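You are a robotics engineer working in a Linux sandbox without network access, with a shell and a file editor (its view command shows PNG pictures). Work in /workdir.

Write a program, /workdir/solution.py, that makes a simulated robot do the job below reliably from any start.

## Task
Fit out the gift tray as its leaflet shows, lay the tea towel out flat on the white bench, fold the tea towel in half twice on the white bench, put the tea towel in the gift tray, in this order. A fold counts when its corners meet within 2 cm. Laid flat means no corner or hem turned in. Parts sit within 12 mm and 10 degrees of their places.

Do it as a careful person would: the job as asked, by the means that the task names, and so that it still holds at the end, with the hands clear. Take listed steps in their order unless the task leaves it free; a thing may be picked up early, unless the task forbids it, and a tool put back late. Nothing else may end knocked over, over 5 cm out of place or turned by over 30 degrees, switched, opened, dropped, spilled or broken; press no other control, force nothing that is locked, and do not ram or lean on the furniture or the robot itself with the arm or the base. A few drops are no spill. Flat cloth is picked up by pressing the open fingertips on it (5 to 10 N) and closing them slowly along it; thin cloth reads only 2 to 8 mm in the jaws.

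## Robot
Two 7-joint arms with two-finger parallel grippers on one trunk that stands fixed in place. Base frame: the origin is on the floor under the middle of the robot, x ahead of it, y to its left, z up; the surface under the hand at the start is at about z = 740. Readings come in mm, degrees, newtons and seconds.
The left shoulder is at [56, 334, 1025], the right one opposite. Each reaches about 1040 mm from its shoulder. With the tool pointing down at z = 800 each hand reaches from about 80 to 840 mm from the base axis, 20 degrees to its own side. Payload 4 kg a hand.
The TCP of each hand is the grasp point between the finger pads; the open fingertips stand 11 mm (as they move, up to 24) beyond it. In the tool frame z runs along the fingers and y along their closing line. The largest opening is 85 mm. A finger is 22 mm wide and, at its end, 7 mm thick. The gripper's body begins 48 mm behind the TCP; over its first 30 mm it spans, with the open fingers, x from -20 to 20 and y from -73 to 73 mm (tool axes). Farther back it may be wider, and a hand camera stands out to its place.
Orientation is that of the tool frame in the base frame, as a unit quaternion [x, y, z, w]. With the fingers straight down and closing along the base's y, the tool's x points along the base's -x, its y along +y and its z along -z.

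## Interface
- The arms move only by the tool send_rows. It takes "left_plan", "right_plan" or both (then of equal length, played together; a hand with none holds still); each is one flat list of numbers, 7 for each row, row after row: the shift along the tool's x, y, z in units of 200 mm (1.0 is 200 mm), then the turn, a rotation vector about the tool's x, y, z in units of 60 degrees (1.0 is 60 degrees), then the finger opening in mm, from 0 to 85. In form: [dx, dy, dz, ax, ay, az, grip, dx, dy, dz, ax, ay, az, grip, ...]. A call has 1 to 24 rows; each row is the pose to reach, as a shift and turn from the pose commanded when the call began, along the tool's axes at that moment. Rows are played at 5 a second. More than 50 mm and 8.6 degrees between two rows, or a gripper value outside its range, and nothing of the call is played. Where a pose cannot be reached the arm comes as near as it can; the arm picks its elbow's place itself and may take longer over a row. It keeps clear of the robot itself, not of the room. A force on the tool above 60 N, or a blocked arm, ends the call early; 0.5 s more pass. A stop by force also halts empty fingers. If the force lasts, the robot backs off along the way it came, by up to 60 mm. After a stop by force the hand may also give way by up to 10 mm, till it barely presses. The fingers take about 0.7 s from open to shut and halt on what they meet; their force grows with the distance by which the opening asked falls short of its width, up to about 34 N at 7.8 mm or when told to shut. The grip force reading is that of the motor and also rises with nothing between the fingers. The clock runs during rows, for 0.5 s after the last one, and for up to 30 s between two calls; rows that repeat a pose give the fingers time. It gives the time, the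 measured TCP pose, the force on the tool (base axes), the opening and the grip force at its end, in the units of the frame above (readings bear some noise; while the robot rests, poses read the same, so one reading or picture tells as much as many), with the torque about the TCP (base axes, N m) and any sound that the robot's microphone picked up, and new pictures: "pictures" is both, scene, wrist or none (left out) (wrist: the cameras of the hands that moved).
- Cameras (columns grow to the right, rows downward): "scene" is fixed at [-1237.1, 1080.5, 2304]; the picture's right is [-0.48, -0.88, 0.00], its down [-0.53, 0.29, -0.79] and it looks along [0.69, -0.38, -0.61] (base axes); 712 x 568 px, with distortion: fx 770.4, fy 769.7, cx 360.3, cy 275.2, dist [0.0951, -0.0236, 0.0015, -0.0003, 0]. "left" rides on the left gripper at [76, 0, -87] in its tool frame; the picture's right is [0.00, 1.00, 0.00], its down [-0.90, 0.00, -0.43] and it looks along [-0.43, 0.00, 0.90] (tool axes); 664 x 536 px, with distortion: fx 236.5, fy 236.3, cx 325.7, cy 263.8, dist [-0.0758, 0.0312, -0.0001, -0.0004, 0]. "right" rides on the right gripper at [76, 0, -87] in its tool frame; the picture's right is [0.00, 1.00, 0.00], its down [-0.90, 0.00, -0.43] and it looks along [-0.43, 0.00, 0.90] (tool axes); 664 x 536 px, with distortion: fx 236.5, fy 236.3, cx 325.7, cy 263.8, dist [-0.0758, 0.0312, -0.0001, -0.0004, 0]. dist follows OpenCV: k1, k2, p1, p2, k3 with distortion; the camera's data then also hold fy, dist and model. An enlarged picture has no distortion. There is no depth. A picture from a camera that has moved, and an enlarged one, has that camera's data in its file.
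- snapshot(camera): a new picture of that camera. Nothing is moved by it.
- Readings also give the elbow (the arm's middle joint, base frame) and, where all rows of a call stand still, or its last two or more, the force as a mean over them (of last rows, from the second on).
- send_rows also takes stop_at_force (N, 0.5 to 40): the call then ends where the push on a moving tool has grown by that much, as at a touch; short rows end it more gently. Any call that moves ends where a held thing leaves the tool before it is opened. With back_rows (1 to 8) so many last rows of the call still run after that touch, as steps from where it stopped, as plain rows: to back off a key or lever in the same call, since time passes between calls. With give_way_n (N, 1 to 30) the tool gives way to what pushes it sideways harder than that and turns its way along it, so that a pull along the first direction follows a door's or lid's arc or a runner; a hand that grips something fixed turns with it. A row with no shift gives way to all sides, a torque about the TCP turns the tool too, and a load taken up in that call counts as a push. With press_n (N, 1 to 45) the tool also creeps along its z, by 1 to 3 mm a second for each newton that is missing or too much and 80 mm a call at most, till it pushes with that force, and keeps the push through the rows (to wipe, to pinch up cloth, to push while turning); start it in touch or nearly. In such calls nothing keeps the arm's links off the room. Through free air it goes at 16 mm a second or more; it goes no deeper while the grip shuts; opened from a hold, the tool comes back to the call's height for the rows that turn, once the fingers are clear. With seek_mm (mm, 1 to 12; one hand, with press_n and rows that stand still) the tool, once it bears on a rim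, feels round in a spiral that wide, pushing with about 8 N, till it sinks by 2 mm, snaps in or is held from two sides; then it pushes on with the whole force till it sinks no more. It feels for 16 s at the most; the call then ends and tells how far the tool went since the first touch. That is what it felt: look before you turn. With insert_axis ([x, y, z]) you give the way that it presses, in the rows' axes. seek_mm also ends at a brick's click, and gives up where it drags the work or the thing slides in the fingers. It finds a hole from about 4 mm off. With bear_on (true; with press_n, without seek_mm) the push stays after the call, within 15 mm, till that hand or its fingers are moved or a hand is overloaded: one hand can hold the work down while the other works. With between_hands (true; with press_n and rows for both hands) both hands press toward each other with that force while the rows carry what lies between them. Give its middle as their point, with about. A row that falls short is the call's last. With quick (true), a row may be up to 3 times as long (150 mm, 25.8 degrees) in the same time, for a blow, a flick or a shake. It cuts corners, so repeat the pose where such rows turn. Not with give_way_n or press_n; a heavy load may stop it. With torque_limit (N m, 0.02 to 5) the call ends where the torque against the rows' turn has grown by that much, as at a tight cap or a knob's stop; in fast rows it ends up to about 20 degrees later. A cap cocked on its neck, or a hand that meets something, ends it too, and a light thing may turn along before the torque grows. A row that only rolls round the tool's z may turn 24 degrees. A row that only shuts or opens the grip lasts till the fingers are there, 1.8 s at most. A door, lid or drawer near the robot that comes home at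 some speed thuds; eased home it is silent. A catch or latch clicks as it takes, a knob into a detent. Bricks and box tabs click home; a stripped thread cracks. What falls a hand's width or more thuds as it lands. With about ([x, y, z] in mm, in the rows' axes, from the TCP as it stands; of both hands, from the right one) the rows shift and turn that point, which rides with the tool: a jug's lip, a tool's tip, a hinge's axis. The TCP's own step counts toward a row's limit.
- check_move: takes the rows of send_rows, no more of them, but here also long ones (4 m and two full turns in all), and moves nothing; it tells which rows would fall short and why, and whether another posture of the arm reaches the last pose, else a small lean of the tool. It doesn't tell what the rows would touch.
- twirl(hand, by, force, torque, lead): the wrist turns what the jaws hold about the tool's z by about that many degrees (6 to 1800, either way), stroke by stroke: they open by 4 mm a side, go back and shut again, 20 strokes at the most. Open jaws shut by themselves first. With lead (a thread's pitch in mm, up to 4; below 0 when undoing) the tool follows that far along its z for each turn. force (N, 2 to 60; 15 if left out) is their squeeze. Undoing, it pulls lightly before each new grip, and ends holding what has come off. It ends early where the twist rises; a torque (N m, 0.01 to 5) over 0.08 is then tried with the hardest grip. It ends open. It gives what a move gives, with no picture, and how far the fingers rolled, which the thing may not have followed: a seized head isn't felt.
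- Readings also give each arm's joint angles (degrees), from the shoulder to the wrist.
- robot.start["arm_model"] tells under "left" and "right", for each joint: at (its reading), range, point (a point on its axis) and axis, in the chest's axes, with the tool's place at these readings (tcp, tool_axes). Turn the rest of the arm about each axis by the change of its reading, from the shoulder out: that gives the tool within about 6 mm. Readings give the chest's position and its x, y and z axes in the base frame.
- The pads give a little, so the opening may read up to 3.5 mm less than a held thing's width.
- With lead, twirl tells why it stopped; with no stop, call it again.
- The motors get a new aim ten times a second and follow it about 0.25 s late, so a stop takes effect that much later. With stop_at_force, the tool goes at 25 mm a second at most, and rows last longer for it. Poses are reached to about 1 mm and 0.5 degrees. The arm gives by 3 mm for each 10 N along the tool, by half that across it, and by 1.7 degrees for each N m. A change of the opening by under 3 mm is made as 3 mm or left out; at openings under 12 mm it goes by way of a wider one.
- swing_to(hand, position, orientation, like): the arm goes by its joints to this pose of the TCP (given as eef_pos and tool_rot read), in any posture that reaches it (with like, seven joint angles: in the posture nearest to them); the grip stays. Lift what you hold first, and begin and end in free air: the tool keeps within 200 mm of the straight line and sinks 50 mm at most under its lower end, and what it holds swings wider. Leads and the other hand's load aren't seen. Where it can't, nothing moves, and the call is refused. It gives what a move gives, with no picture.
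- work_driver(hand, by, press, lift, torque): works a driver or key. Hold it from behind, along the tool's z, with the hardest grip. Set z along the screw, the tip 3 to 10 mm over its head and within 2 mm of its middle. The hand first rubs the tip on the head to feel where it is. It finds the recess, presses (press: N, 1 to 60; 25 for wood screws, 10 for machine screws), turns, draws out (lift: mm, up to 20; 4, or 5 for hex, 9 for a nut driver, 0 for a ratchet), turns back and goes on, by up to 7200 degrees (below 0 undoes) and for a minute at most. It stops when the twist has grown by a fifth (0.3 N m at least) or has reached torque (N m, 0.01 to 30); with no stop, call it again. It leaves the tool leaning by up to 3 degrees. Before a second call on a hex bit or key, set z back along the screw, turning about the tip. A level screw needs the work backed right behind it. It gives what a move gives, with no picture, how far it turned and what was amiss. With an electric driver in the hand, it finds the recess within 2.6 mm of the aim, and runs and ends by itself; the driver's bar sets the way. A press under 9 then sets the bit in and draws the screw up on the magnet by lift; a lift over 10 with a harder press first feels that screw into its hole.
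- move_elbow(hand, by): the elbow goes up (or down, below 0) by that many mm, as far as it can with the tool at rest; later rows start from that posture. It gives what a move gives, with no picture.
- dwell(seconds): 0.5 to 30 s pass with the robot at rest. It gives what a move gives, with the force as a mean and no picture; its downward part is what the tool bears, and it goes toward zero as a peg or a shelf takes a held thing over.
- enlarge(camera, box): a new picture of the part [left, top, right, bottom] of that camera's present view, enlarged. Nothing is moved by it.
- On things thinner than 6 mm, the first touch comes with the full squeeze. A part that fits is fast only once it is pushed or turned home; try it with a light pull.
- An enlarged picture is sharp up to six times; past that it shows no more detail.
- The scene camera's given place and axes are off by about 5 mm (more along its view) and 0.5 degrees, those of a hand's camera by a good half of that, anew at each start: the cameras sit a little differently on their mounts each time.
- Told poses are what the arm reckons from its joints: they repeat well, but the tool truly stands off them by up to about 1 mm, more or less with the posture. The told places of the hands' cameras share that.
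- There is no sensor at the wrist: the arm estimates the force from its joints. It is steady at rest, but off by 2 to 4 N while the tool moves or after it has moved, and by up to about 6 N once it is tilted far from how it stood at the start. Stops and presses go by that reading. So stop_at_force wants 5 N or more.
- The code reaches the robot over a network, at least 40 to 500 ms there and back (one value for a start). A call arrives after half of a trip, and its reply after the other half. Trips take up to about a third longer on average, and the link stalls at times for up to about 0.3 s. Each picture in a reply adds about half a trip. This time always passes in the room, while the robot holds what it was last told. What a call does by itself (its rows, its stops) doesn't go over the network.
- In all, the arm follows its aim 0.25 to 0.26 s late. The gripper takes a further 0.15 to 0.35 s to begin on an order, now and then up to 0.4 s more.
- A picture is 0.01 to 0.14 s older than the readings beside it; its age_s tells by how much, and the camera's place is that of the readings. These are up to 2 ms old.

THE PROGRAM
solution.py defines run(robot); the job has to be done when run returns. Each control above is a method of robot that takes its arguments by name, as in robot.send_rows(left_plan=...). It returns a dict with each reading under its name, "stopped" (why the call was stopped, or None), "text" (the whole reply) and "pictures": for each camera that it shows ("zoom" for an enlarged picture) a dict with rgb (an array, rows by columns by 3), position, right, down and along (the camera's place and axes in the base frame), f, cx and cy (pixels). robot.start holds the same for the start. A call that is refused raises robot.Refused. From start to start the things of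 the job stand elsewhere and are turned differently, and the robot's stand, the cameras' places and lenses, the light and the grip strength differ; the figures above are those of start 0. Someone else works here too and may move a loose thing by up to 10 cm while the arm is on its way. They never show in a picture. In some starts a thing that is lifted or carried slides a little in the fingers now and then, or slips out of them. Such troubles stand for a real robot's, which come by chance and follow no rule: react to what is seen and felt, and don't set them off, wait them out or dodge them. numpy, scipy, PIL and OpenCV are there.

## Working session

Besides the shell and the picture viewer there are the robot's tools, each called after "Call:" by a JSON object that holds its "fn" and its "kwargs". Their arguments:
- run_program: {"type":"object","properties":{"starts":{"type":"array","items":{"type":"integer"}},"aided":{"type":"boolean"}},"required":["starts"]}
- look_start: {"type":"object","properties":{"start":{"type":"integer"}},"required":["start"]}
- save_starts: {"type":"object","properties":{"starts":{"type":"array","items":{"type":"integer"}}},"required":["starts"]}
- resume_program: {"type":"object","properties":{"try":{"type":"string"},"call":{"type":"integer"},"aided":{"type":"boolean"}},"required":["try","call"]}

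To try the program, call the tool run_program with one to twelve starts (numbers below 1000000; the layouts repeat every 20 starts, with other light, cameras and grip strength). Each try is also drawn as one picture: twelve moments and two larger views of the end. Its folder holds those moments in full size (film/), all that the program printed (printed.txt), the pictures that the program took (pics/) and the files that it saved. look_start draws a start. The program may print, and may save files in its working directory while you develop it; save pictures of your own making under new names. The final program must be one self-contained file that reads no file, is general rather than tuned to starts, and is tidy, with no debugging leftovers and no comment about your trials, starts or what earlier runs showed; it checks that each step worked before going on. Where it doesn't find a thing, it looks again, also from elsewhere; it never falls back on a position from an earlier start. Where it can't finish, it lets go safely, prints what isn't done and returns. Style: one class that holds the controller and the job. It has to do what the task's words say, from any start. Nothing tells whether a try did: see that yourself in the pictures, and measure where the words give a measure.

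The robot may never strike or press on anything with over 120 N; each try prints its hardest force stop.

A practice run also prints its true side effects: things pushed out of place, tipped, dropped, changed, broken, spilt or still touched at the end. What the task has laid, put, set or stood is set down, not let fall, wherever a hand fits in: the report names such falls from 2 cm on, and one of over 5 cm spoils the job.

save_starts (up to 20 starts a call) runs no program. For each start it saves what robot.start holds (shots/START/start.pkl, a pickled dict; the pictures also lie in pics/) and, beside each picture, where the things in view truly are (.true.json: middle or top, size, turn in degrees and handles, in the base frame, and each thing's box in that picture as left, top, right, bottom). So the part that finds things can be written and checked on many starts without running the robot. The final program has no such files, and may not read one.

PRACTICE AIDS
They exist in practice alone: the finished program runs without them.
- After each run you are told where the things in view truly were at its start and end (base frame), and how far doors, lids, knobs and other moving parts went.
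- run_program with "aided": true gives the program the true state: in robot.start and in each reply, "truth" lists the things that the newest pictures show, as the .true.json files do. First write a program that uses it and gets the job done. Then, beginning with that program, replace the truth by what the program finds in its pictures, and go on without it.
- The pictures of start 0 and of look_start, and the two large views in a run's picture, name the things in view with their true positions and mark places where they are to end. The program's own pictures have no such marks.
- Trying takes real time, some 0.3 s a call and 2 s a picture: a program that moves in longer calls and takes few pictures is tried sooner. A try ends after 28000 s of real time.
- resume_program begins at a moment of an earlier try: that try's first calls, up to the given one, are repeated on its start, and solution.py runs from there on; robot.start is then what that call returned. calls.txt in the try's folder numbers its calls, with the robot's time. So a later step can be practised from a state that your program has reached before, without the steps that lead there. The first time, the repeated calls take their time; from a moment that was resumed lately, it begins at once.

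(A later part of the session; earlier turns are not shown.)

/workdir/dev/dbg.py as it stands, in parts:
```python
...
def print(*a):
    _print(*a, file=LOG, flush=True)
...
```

```bash
cd /workdir; grep -h -A4 "OPENED" runs/060_*/log.txt | grep -v "^--" | grep "OPENED\|FOLD2\|REGRIP\|LIFTED\|STOWED" | cut -c1-170; grep -h "TRIAL" runs/060_*/log.txt | cut -c1-150
```

```text
      OPENED worst 13 stack [[0,11],[0,13],[1,1]] z [1,1,2,7] top 20
FOLD2 #235 t541 back 18 worst 13 stack [[0,11],[0,13],[1,1]] z [1,1,2,7] top 18
      REGRIP w 5.2 2.8
      LIFTED w 2.5 2.5 worst 49 stack [[1,6],[5,6],[19,19]] z [81,81,83,123] top 250
STOWED #247 t565 worst 39 stack [[-4,9],[0,10],[14,-27]] z [5,5,6,9] top 28 excess [9,7] lack [-17,31]
      OPENED worst 17 stack [[2,16],[3,16],[-1,0]] z [1,1,3,9] top 21
FOLD2 #388 t928 back 0 worst 17 stack [[2,16],[3,16],[-1,0]] z [1,1,3,9] top 21
      REGRIP w 3.5 3.5
      LIFTED w 3.5 3.5 worst 37 stack [[5,0],[5,2],[0,35]] z [98,93,94,112] top 251
STOWED #399 t952 worst 16 stack [[-1,13],[-1,14],[-6,2]] z [6,5,6,16] top 24 excess [2,5] lack [-1,11]
      OPENED worst 11 stack [[1,11],[0,12],[0,5]] z [1,1,1,9] top 21
FOLD2 #299 t615 back 18 worst 11 stack [[1,11],[0,12],[0,5]] z [1,1,1,9] top 17
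      REGRIP w 3.6 4.1
      LIFTED w 3.6 3.6 worst 22 stack [[0,2],[1,12],[1,22]] z [88,83,84,94] top 246
STOWED #311 t636 worst 17 stack [[-1,12],[0,13],[-6,14]] z [5,5,6,14] top 22 excess [1,3] lack [-1,3]
      OPENED worst 28 stack [[20,17],[4,21],[19,19]] z [1,2,1,11] top 20
FOLD2 #695 t1417 back 12 worst 28 stack [[20,16],[4,21],[19,19]] z [1,2,1,11] top 16
      OPENED worst 16 stack [[1,8],[0,11],[-4,3]] z [1,2,3,17] top 19
FOLD2 #254 t576 back 18 worst 17 stack [[1,8],[0,11],[-5,3]] z [1,2,3,18] top 18
      REGRIP w 3.9 2.3
      LIFTED w 3.9 2.1 worst 44 stack [[1,9],[2,20],[-6,44]] z [92,89,87,99] top 247
STOWED #266 t600 worst 19 stack [[0,9],[2,11],[-5,9]] z [5,6,8,21] top 21 excess [1,2] lack [0,2]
      OPENED worst 13 stack [[0,12],[-3,12],[4,3]] z [1,6,8,11] top 21
FOLD2 #530 t1253 back 0 worst 13 stack [[0,12],[-3,12],[4,3]] z [1,6,8,11] top 21
      REGRIP w 3.1 3.9
      LIFTED w 2.9 3.9 worst 33 stack [[-2,21],[-8,30],[1,33]] z [91,83,87,96] top 249
STOWED #541 t1276 worst 18 stack [[-5,17],[-10,19],[-3,10]] z [5,9,12,14] top 25 excess [2,6] lack [-3,10]
      OPENED worst 133 stack [[-87,-31],[-106,78],[2,0]] z [3,1,4,5] top 33
FOLD2 #730 t1755 back 12 worst 133 stack [[-87,-31],[-106,78],[2,0]] z [3,1,4,5] top 33
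      OPENED worst 26 stack [[1,6],[-2,8],[6,-17]] z [1,1,2,5] top 29
FOLD2 #236 t526 back 12 worst 25 stack [[1,6],[-2,8],[6,-16]] z [1,1,2,5] top 22
      REGRIP w 3.7 2.8
      LIFTED w 3.7 2.8 worst 42 stack [[4,1],[4,8],[11,20]] z [85,88,90,121] top 251
STOWED #248 t548 worst 23 stack [[4,0],[3,1],[8,-22]] z [5,7,8,10] top 27 excess [3,3] lack [-14,14]
      OPENED worst 9 stack [[1,6],[1,9],[-4,2]] z [1,6,8,9] top 23
FOLD2 #623 t1447 back 0 worst 9 stack [[1,6],[1,9],[-4,2]] z [1,6,8,9] top 23
      REGRIP w 4.4 3.7
      LIFTED w 4.4 3.7 worst 23 stack [[1,11],[3,14],[-2,20]] z [95,97,96,108] top 251
STOWED #634 t1468 worst 12 stack [[3,3],[2,7],[-7,5]] z [5,11,13,14] top 18 excess [2,1] lack [-1,4]
      OPENED worst 16 stack [[4,8],[4,12],[0,6]] z [1,2,4,16] top 24
FOLD2 #815 t1890 back 18 worst 15 stack [[4,8],[4,12],[0,5]] z [1,2,5,16] top 16
      OPENED worst 10 stack [[2,7],[-4,10],[-2,1]] z [1,2,2,7] top 22
FOLD2 #237 t491 back 18 worst 9 stack [[2,7],[-4,9],[-2,1]] z [1,2,2,7] top 13
      REGRIP w 4.5 3.5
      LIFTED w 4.5 3.5 worst 15 stack [[2,2],[0,3],[3,8]] z [86,85,85,99] top 245
STOWED #249 t511 worst 9 stack [[-1,9],[-3,9],[-5,6]] z [6,5,7,10] top 20 excess [1,2] lack [1,4]
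      OPENED worst 9 stack [[5,2],[0,8],[1,1]] z [1,1,2,8] top 21
FOLD2 #588 t1302 back 0 worst 9 stack [[5,2],[0,8],[1,1]] z [1,1,2,8] top 21
      REGRIP w 5.2 4.0
      LIFTED w 4.8 4.0 worst 38 stack [[1,13],[-2,21],[1,36]] z [95,94,92,108] top 250
STOWED #599 t1322 worst 8 stack [[1,5],[-2,9],[-2,3]] z [5,6,8,13] top 20 excess [1,0] lack [0,5]
      OPENED worst 137 stack [[-67,-11],[-109,66],[9,-3]] z [3,1,12,1] top 36
FOLD2 #724 t1601 back 12 worst 136 stack [[-67,-11],[-108,66],[9,-3]] z [3,1,13,1] top 36
      OPENED worst 31 stack [[20,24],[19,27],[18,21]] z [1,1,2,14] top 26
FOLD2 #264 t644 back 0 worst 31 stack [[20,24],[19,27],[18,21]] z [1,1,2,14] top 26
      REGRIP w 4.4 4.4
      LIFTED w 4.4 3.6 worst 43 stack [[24,26],[16,36],[18,40]] z [108,92,94,106] top 251
STOWED #275 t669 worst 12 stack [[8,4],[5,4],[5,0]] z [5,6,9,16] top 27 excess [1,-1] lack [-1,5]
      OPENED worst 21 stack [[10,5],[-11,3],[6,4]] z [1,7,4,15] top 23
FOLD2 #439 t1083 back 0 worst 21 stack [[10,5],[-11,3],[6,4]] z [1,7,4,15] top 23
      REGRIP w 3.9 3.1
      LIFTED w 3.9 3.1 worst 29 stack [[10,7],[-7,5],[12,24]] z [93,92,103,105] top 250
STOWED #450 t1106 worst 18 stack [[4,8],[-13,4],[-2,11]] z [5,11,8,20] top 22 excess [2,0] lack [-2,1]
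      OPENED worst 32 stack [[7,10],[3,13],[-15,-13]] z [1,1,1,6] top 30
FOLD2 #833 t2041 back 0 worst 32 stack [[7,10],[3,13],[-15,-13]] z [1,1,1,6] top 30
      OPENED worst 10 stack [[0,10],[0,14],[-1,5]] z [2,5,7,9] top 22
FOLD2 #355 t808 back 18 worst 10 stack [[0,10],[0,14],[-1,5]] z [2,5,7,9] top 16
      REGRIP w 3.6 3.1
      LIFTED w 3.1 2.9 worst 25 stack [[-2,12],[0,20],[0,25]] z [88,84,83,94] top 243
STOWED #367 t831 worst 13 stack [[-3,12],[-1,13],[-3,5]] z [6,10,12,13] top 23 excess [0,2] lack [0,6]
      OPENED worst 115 stack [[-109,-21],[-103,54],[-2,-3]] z [1,1,1,3] top 36
FOLD2 #565 t1307 back 0 worst 115 stack [[-109,-21],[-103,54],[-2,-3]] z [1,1,1,3] top 36
      OPENED worst 15 stack [[-2,3],[-3,14],[-1,0]] z [1,5,2,9] top 30
FOLD2 #265 t627 back 18 worst 15 stack [[-2,3],[-3,14],[-1,0]] z [1,5,2,9] top 25
      REGRIP w 2.9 2.9
      LIFTED w 2.5 2.5 worst 29 stack [[-6,4],[-11,7],[-8,28]] z [87,78,77,91] top 243
STOWED #277 t651 worst 23 stack [[-10,21],[-6,22],[-7,13]] z [5,6,8,12] top 25 excess [3,5] lack [-1,9]
      OPENED worst 16 stack [[6,15],[3,17],[-7,8]] z [1,1,3,8] top 29
FOLD2 #665 t1625 back 18 worst 16 stack [[6,15],[3,17],[-7,7]] z [1,1,3,8] top 27
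      OPENED worst 12 stack [[4,12],[-2,15],[2,7]] z [1,2,4,4] top 23
FOLD2 #282 t635 back 18 worst 12 stack [[4,12],[-2,15],[2,7]] z [1,2,4,4] top 14
      REGRIP w 3.2 3.5
      LIFTED w 3.2 3.5 worst 39 stack [[4,1],[0,24],[-2,38]] z [91,81,86,100] top 248
STOWED #294 t658 worst 18 stack [[-2,18],[-5,19],[0,9]] z [5,5,8,8] top 23 excess [1,4] lack [-3,9]
      OPENED worst 41 stack [[-7,26],[17,-8],[16,-7]] z [1,1,4,6] top 26
FOLD2 #649 t1419 back 18 worst 41 stack [[-7,26],[17,-8],[16,-7]] z [1,1,4,6] top 21
      REGRIP w 1.6 3.2
      LIFTED w 1.6 3.2 worst 90 stack [[25,29],[47,31],[52,43]] z [60,72,114,120] top 244
STOWED #661 t1442 worst 124 stack [[-38,20],[-35,22],[53,-49]] z [32,54,56,5] top 59 REFUSED
      OPENED worst 13 stack [[3,12],[0,15],[4,3]] z [1,1,4,7] top 35
FOLD2 #258 t591 back 18 worst 13 stack [[3,12],[0,15],[4,3]] z [1,1,4,7] top 33
      REGRIP w 3.2 2.3
      LIFTED w 3.2 2.3 worst 42 stack [[-13,-1],[15,10],[19,16]] z [79,66,95,114] top 247
STOWED #270 t615 worst 38 stack [[-12,21],[14,-8],[15,-22]] z [5,5,6,10] top 26 excess [12,15] lack [-7,35]
      OPENED worst 33 stack [[18,28],[20,29],[2,24]] z [1,1,6,11] top 39
FOLD2 #522 t1234 back 18 worst 33 stack [[18,28],[20,29],[3,23]] z [1,1,6,11] top 38
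      REGRIP w 2.3 0.0
#225 TRIAL 9 tip [169,317] drawn [14,22] laps [1,4] true [272,276] [-2,7] [-6,6] w 3.5>3.5 r 3.5
#378 TRIAL 13 tip [172,311] drawn [16,24] laps [6,6] true [269,276] [-2,4] [-9,9] w 3.2>2.8 r 3.5
#289 TRIAL 13 tip [169,316] drawn [14,20] laps [0,4] true [278,278] [-4,7] [-4,6] w 8.0>4.4 r 4.1
#685 TRIAL 11 tip [171,316] drawn [50,10] laps [-8,-4] true [276,260] [0,9] [15,-11] w 6.0>4.1 r 4.1
#244 TRIAL 11 tip [165,313] drawn [14,50] laps [0,-8] true [272,275] [-2,6] [-5,11] w 3.9>3.9 r 3.1
#520 TRIAL 9 tip [166,312] drawn [16,12] laps [3,-8] true [276,279] [6,-2] [3,-1] w 3.6>3.6 r 3.6
#720 TRIAL 13 tip [173,309] drawn [16,18] laps [4,-2] true [269,274] [8,-7] [3,5] w 2.3>2.3 r 3.6
#226 TRIAL 9 tip [170,313] drawn [14,30] laps [2,-8] true [264,273] [-3,3] [-12,3] w 6.9>6.4 r 3.2
#613 TRIAL 13 tip [176,312] drawn [14,12] laps [0,1] true [277,278] [-1,3] [-2,6] w 3.9>3.9 r 4.8
#807 TRIAL 9 tip [178,315] drawn [50,50] laps [-8,-8] true [277,282] [3,-2] [-2,9] w 4.4>3.9 r 3.7
#227 TRIAL 11 tip [170,313] drawn [12,18] laps [2,1] true [276,278] [0,2] [-2,5] w 4.5>4.5 r 4.0
#578 TRIAL 9 tip [172,317] drawn [50,50] laps [-8,-8] true [276,274] [-3,13] [-1,7] w 4.8>4.5 r 4.0
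#714 TRIAL 13 tip [163,314] drawn [12,14] laps [1,1] true [276,279] [5,10] [2,8] w 3.2>3.2 r 4.5
#254 TRIAL 9 tip [170,319] drawn [22,10] laps [3,1] true [272,276] [9,10] [5,9] w 4.7>4.7 r 3.1
#429 TRIAL 9 tip [171,319] drawn [16,10] laps [5,-8] true [278,263] [2,7] [17,-13] w 3.6>3.6 r 3.1
#823 TRIAL 9 tip [173,316] drawn [12,32] laps [1,5] true [244,265] [-2,10] [-23,23] w 6.8>3.9 r 2.9
#345 TRIAL 9 tip [160,320] drawn [14,16] laps [-8,-1] true [273,278] [-2,2] [-7,4] w 6.5>3.6 r 3.9
#555 TRIAL 11 tip [165,318] drawn [14,16] laps [-8,-8] true [274,278] [-2,4] [-6,3] w 8.8>2.9 r 3.9
#255 TRIAL 11 tip [175,318] drawn [14,20] laps [1,-8] true [275,277] [-3,8] [-5,7] w 3.6>3.6 r 2.9
#655 TRIAL 9 tip [176,317] drawn [50,50] laps [-8,-8] true [275,275] [-3,9] [-3,14] w 3.6>3.6 r 2.5
#272 TRIAL 11 tip [173,318] drawn [18,14] laps [2,-3] true [273,278] [3,10] [-2,-1] w 3.2>3.2 r 3.5
#638 TRIAL 13 tip [173,313] drawn [16,16] laps [6,2] true [275,276] [6,-2] [5,6] w 2.9>2.9 r 3.2
#248 TRIAL 11 tip [170,315] drawn [14,16] laps [3,-1] true [277,277] [-2,8] [-2,9] w 3.7>3.7 r 3.7
#512 TRIAL 9 tip [171,320] drawn [30,14] laps [2,-8] true [264,266] [5,11] [3,9] w 6.4>3.9 r 3.9
```

```bash
cd /workdir/dev; cat > t91.py <<'E'
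import re,glob,numpy as np,collections
rows=[]
for f in sorted(glob.glob('/workdir/runs/05[5-9]*/log.txt')+glob.glob('/workdir/runs/060*/log.txt')):
    prev=None; act=[]; seq=[]
    for l in open(f):
        m=re.match(r"#\d+ t(\d+) lookl \[(\d+),(\d+)\] a\S+ \[(.*?)\] .*\| (\S+) \[\[",l)
        if m:
            h=[tuple(map(int,x)) for x in re.findall(r"(\d+)/(\d+)",m[4])]
            seq.append((int(m[1]),''.join(act),[x[1] for x in h],float(m[5]))); act=[]
        elif 'LAY 1' in l: act.append('F')
        elif 'LAY -1' in l: act.append('N')
        elif 'STROKE smooth' in l: act.append('s')
        elif ' grab ' in l and 'U' not in act: act.append('U')
        elif l.startswith('FLAT'): seq.append('FLAT')
        elif '!!' in l: act.append('!')
    s=''
    for e in seq:
        if e=='FLAT': s+=' FLAT\n        '
        else: s+=' %s(%s)'%(e[1],'/'.join(map(str,e[2])))
    if '059' in f or '060' in f or '058' in f: print(f[14:26],s)
E
python3 t91.py | cut -c1-600
```

```text
058_start100  () UN(4/16) F(6/3) s(2/4) FLAT
         (2/4) (214/223) (201) (215) (220/251) !(221/251) U!() UN(10/80) F(11/5) s(1/5) FLAT
         (1/4) (218/220) (211) (220) !(220) UN(6/101) F(1/10) s(2/1) FLAT
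         (2/2) (217/224) (215) (215) !(215)
058_start101  () UN(81/32) UN(16/113) F(23/4) N(49/3) N(33/6) N(32/4) N(18/20) F(11/7) UN(12/82) F(11/10) N(11/98) F(13/0) N(12/39) F(21/2) N(13/15) UN(6/194) F(42/5) N(169/17) N(101/148) UN(14/98) F(18/14) s(1/13) s(4/5) FLAT
         (4/3) (214/215)
058_start102  () UN(1/53) F(68/5) N(28/85) F(25/16) N(9/6) N(24/17) N(4/101) UN(61/19) N(2/10) F(35/13) N(20/32) F(30/13) N(31/4) N(33/11) UN(38/169) UN(11/35) F(17/55) F(20/7) s(2/7) FLAT
         (3/8) (7/13) (215/217) (205) (314/217) (306/237) !(306/237)
058_start103  (328) UN(81/51) UN(31/97) UN(15/41) F(79/34) UN(8/154) F(7/10) s(5/2) FLAT
         (5/1) (77/65) (220/217) (214) (216) !(216) UN(17/93) F(18/7) N(8/3) s(1/4) FLAT
         (1/4) (47/45) (215/217) UN(170)
058_start105  () UN(1/37) F(2/4) FLAT
         (2/2) (224/239) !(223/238) UN(14/27) F(9/5) s(1/5) FLAT
         (1/5) (217/218) (211) (218) (299/217) (304/218) !UN(2/11) F(1/1) FLAT
         (1/2) (215/217) (214) (218) (296/216) !(295/217) UN(57/282)
058_start108  () UN(272/56) U!() UN(1/13) F(5/5) s(7/6) s(0/5) FLAT
         (0/4) (215/217) (215) (218) (297/215) !() UN(16/83) F(17/17) F(21/10) N(26/5) N!() UN(3) F(25/7)
058_start109  () UN(6/9) F(4/10) s(4/0) FLAT
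         (4/1) (49/55) (215/217) (215) (222) (223/296) (226/294) UN(69/187) UN(2/116) F(43/11) N(9/16) F(2/7) s(2/0) FLAT
         (4/1) (69/143) (217/217) UN(9/35) F(16/8) s(2/10) s(2/1) FLAT
         (4/1) (65/52)
058_start111  () UN(16/77) F(2/11) s(7/4) s(2/5) FLAT
         (1/4) (214/217) !(257) !() !() !() !() !() !() !() !() UN(32/14)
058_start113  () UN(16/120) F(56/10) N(31/10) N(30/10) N(40/14) N(31/19) N(30/23) UN(23/156) F(25/5) s(26/5) N(5/5) FLAT
         (3/6) (214/223) (214) !() UN(9/44) F(19/74) F(15/1) N(29/5) N(4/14) s(4/2) FLAT
         (1/4) (217/220) (217) !(287)
058_start115  () UN(19/69) (19/67) F(19/7) N(8/280) F(10/9) s(3/7) s(4/8) F(11/8) s(3/8) F!() UN(11/55) F(11/5) s(4/5) FLAT
         (4/7) (37/41) (218/215) (179) !(179)
058_start116  (280) UN(1/91) F(2/4) FLAT
         (4/4) (10/11) (215/218) (210) (296/212) (284/208) (320/230) !(320/230) UN(5/83) F(4/6) s(6/8) F(12/4) s(2/4) FLAT
         (2/4) (234/220) (209) (209) (222/328) !(222/328) UN(5/44) F(19/5) s(1/8) s(3/2) FLAT
         (2/3) (5/6) (220/217) (188) !(190) UN(106/87)
058_start118  () UN(0/77) F(28/4) s(25/5) s(25/7) N(4/49) F(13/13) N(7/44) F(12/5) N(13) UN(0/25) F(2/5) s(4/1) FLAT
         (5/1) (215/218) (214) (214) !(214) UN(325/205) UN(66/49) UN(203/40) UN(8/34) F(8/5) s(1/5) FLAT
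         (1/4) (215/218)
059_start120  () UN(1/10) F(4/4) FLAT
         (200/215) !(200/215) UN(5/25) F(2/5) s(3/3) FLAT
         (215/214) !() UN(3/227) F(11/2) s(2/1) FLAT
         (214/214) !(212/217) UN(175/173) UN(16/40) F!()
059_start121  () UN(1/149) F(22/1) s(2/2) FLAT
         (217/220) !UN(98/95) UN(1/181) F(14/7) s(2/5) FLAT
         (217/221) !()
059_start122  () UN(23/146) F(22/8) s(3/6) s(2/8) F(2/5) FLAT
         (7/8) (215/217) !UN(3/15) F(4/5) s(2/5) FLAT
         (5/5) (215/215) !() UN(72/306) UN(38/110) F(43/11) F(44/62) F(115/62)
059_start123  () UN(5/48) F(2/13) s(1/2) FLAT
         (52/148) (214/217) !() UN(7/112) F(2/3) FLAT
         (56/52) (217/229) !(217/229) UN(74/25) N!()
059_start124  () UN(1/22) F(7/4) s(1/4) FLAT
         (217/220) !(304) U!() UN(33/36) F(61/20) s(14/20) s(16/1) s(2/3) FLAT
         (217/217)
059_start125  () U!() UN(12/102) F(2/7) s(2/1) FLAT
         (215/215) !() UN(13/157) F(14/21) s(16/16) s(14/9) F(13/9) s(13/11) F(13/10) s(11/10) s(11/11) N(13/70) F(16/4) s(13/5) s(14/5) F(13/4) s(10/5) s(9/4) F(14/4) s(10/5) s(13/5) N(14/10) s(12/10) s(12/11)
059_start126  () UN(2/28) F(4/2) FLAT
         (215/217) !UN(8/104) F(25/11) s(1/4) FLAT
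         (215/220) !() U!() UN(72)
059_start127  (327) U!(281) U!() !() U!() UN(1/119) F(5/17) s(10/2) s(1/2) FLAT
         (215/217) !()
059_start129  () UN(10/114) F(21/3) s(4/1) FLAT
         (52/146) (215/223) !() UN(83/183) UN(255/125) UN(14/294) F(17/7) F(17/8) F(104/5) N!() UN(27/134)
059_start130  (288) UN(30/23) F(30/29) s(9/24) s(11/22) F(1/14) s(2/1) FLAT
         (214/217) !() UN(4/31) F(8/10) s(8/8) s(2/7) F(32/9) s(35/19) F(49/71) UN(2/281) F(19/19) s(1/22) s(7/16) s(11/17) F(10/10) s(4/11) s(2/11) F(11/25) s(10/10) s(2/10) s(3/10) FLAT
         (7/8) (214/214)
059_start135  (322) UN(7/45) (6/45) F(1/218) F(31/3) s(29/2) F(187/2) N(10/16) F(6/3) FLAT
         (39/45) (215/217) !(217/217) UN(23/89) F(17/7) s(1/5) FLAT
         (49/49) (220/215) !(220/215) UN(17/229) F(46/6) s(14/9) s(13/9) s(14/10) s(14/7) F(20/6) s(1/7) FLAT
         (56/49) (215/226) !(215/226) UN(242)
059_start136  (281) UN(15/249) F(1/3) s(4/4) FLAT
         (5/7) (214/217) !() UN(1/28) F(2/5) s(1/3) FLAT
         (13/3) (214/214) !(215/215) UN(25/2) F(42/12) F(61/6) s!(61/6) !(299) UN(12/85) F(3/10) s(3/9) F(20/7) s(6/9) s(6/9) F(3/8) s(3/8) s(4/8) N!()
060_start142  () UN(17/107) F(1/3) FLAT
         (7/7) (217/215) !UN(4/117) F(0/5) s(0/1) FLAT
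         (7/2) (215/215) !UN(20/230) F(59/16) s(32/20) s(35/11) s(29/16) s(40/23) F(56/10) s(63/33) UN(13/47) F(46/5) s(45/4) F(50/5) s(37/5) s(22/9) s(43/41) F(32/4) s(11/18) s(11/30) U!()
060_start148  () UN(1/67) F(8/4) s(2/2) FLAT
         (215/217) !!() U!(326) UN(7/25) F(17/8) s(5/5) s(8/6) s(3/7) F(48/9) s(12/8) s(4/8) s(2/8) FLAT
         (217/220)
060_start149  () UN(10/22) F(7/1) s(2/2) FLAT
         (55/126) (217/220) !UN(29/94) F(48/80) UN(4/85) F(13/6) s(3/5) FLAT
         (56/77) (218/218) !UN(2/8) F(23/5) s(5/4) FLAT
         (43/76) (226/218) !(200)
060_start151  () UN(1/62) F(2/3) FLAT
         (215/215) !UN(2/13) F(5/10) s(6/10) s(2/8) s(7/10) F(3/4) FLAT
         (203/221) !(203/219) UN(118/134) UN(10/105) F(2/5) s(4/3) FLAT
         (218/217) !UN(1/10) F(7/2) s(9/2) F(8/2) s(4/6) FLAT
         (218/215)
060_start152  () UN(0/19) F(1/3) FLAT
         (215/217) !UN(60/98) UN(0/21) F(37/7) s(12/13) s(12/7) F!() UN(2/50) F(16/4) s(14/5) s(0/4) FLAT
         (217/218) !UN(1/13) F(1/2) FLAT
         (215/218) !(185) UN(3/113) F(1/8) s(1/0) FLAT
         (226/232)
060_start153  () UN(20/124) F(40/0) s(5/1) s(1/0) FLAT
         (214/214) !UN(26/15) F(35/9) s(28/9) s(16/7) s(6/5) s(9/4) s(2/2) FLAT
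         (214/218) !U!() UN(11/53) F(7/10) s(2/9) s(2/11) F(2/9) s(2/10) F(7/9) s(5/11) s(5/11) s(2/12) N(9/200) F(5/11) s(7/11) s(2/11) F(4/10) s(8/11) s(1/10) F(11/9) s(0/10) FLAT
         (214/215)
060_start154  () UN(42/163) F(35/14) F(109/26) N(29/26) F(22/16) s(17/16) s(17/19) s(20/14) s(22/14) F(28/14) s(26/16) F(43/16) s(35/17) N(32/20) s(23/10) s(20/14) s(17/11) s(19/19) s(17/11) s(19/19) F!() UN(17/41) U!() UN(49/77) UN(24/98) F(26/3) s(22/7) s(12/7) s(14/41) s(29/22) F(26/4) s(18/8) s(18/9) F(25/7) s(14/5) s(14/8) N(24/22) s(19/17) s(16/17) s(19/5) F(31/5) s(17/10) s(17/10)
060_start155 
060_start156  (280) UN(1/2) F(2/3) s(13/3) s(7/3) F(13/3) s(2/3) s(8/2) F(20/9) s(3/10) s(2/10) N(8/11) F(13/10) s(3/4) FLAT
         (16/16) (214/218) !UN(151/164) UN(2/84) F(2/4) FLAT
         (14/5) (215/217) !(196/313) U!() UN(25/67) F(36/8) s(14/8) s(12/5) s(2/8) F(40/9) s(7/9) s(3/9) s(2/9) F(27/8) s(3/9) N(43/115)
060_start157  () UN(1/118) F(11/2) s(0/2) FLAT
         (214/215) !UN(2/31) F(4/3) FLAT
         (217/230) !(215/229) UN(89/91) UN(18/154) F(14/11) s(1/11) s(3/18) F(4/3) s(2/5) FLAT
         (214/218)
060_start158  () UN(17/103) F(31/8) s(34/22) F(17/4) s(1/5) FLAT
         (214/221) !U!() !() UN(11/116) F(25/16) s(2/4) FLAT
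         (214/221) !UN(20/31) F(26/7) s(20/5) s(26/7)
060_start159  () UN(4/31) F(8/6) s(2/4) FLAT
         (215/217) !!() UN(2/50) F(76/7) N(10/8) s(1/5) s(1/1) FLAT
         (16/7) (214/218) !() UN(13/152) F(12/8) F(7/9) s(7/2) s(11/4) F(8/7) s(16/1) N!() UN(5/19) F(31/8) s(1/8) s(2/4) FLAT
         (10/4)
```

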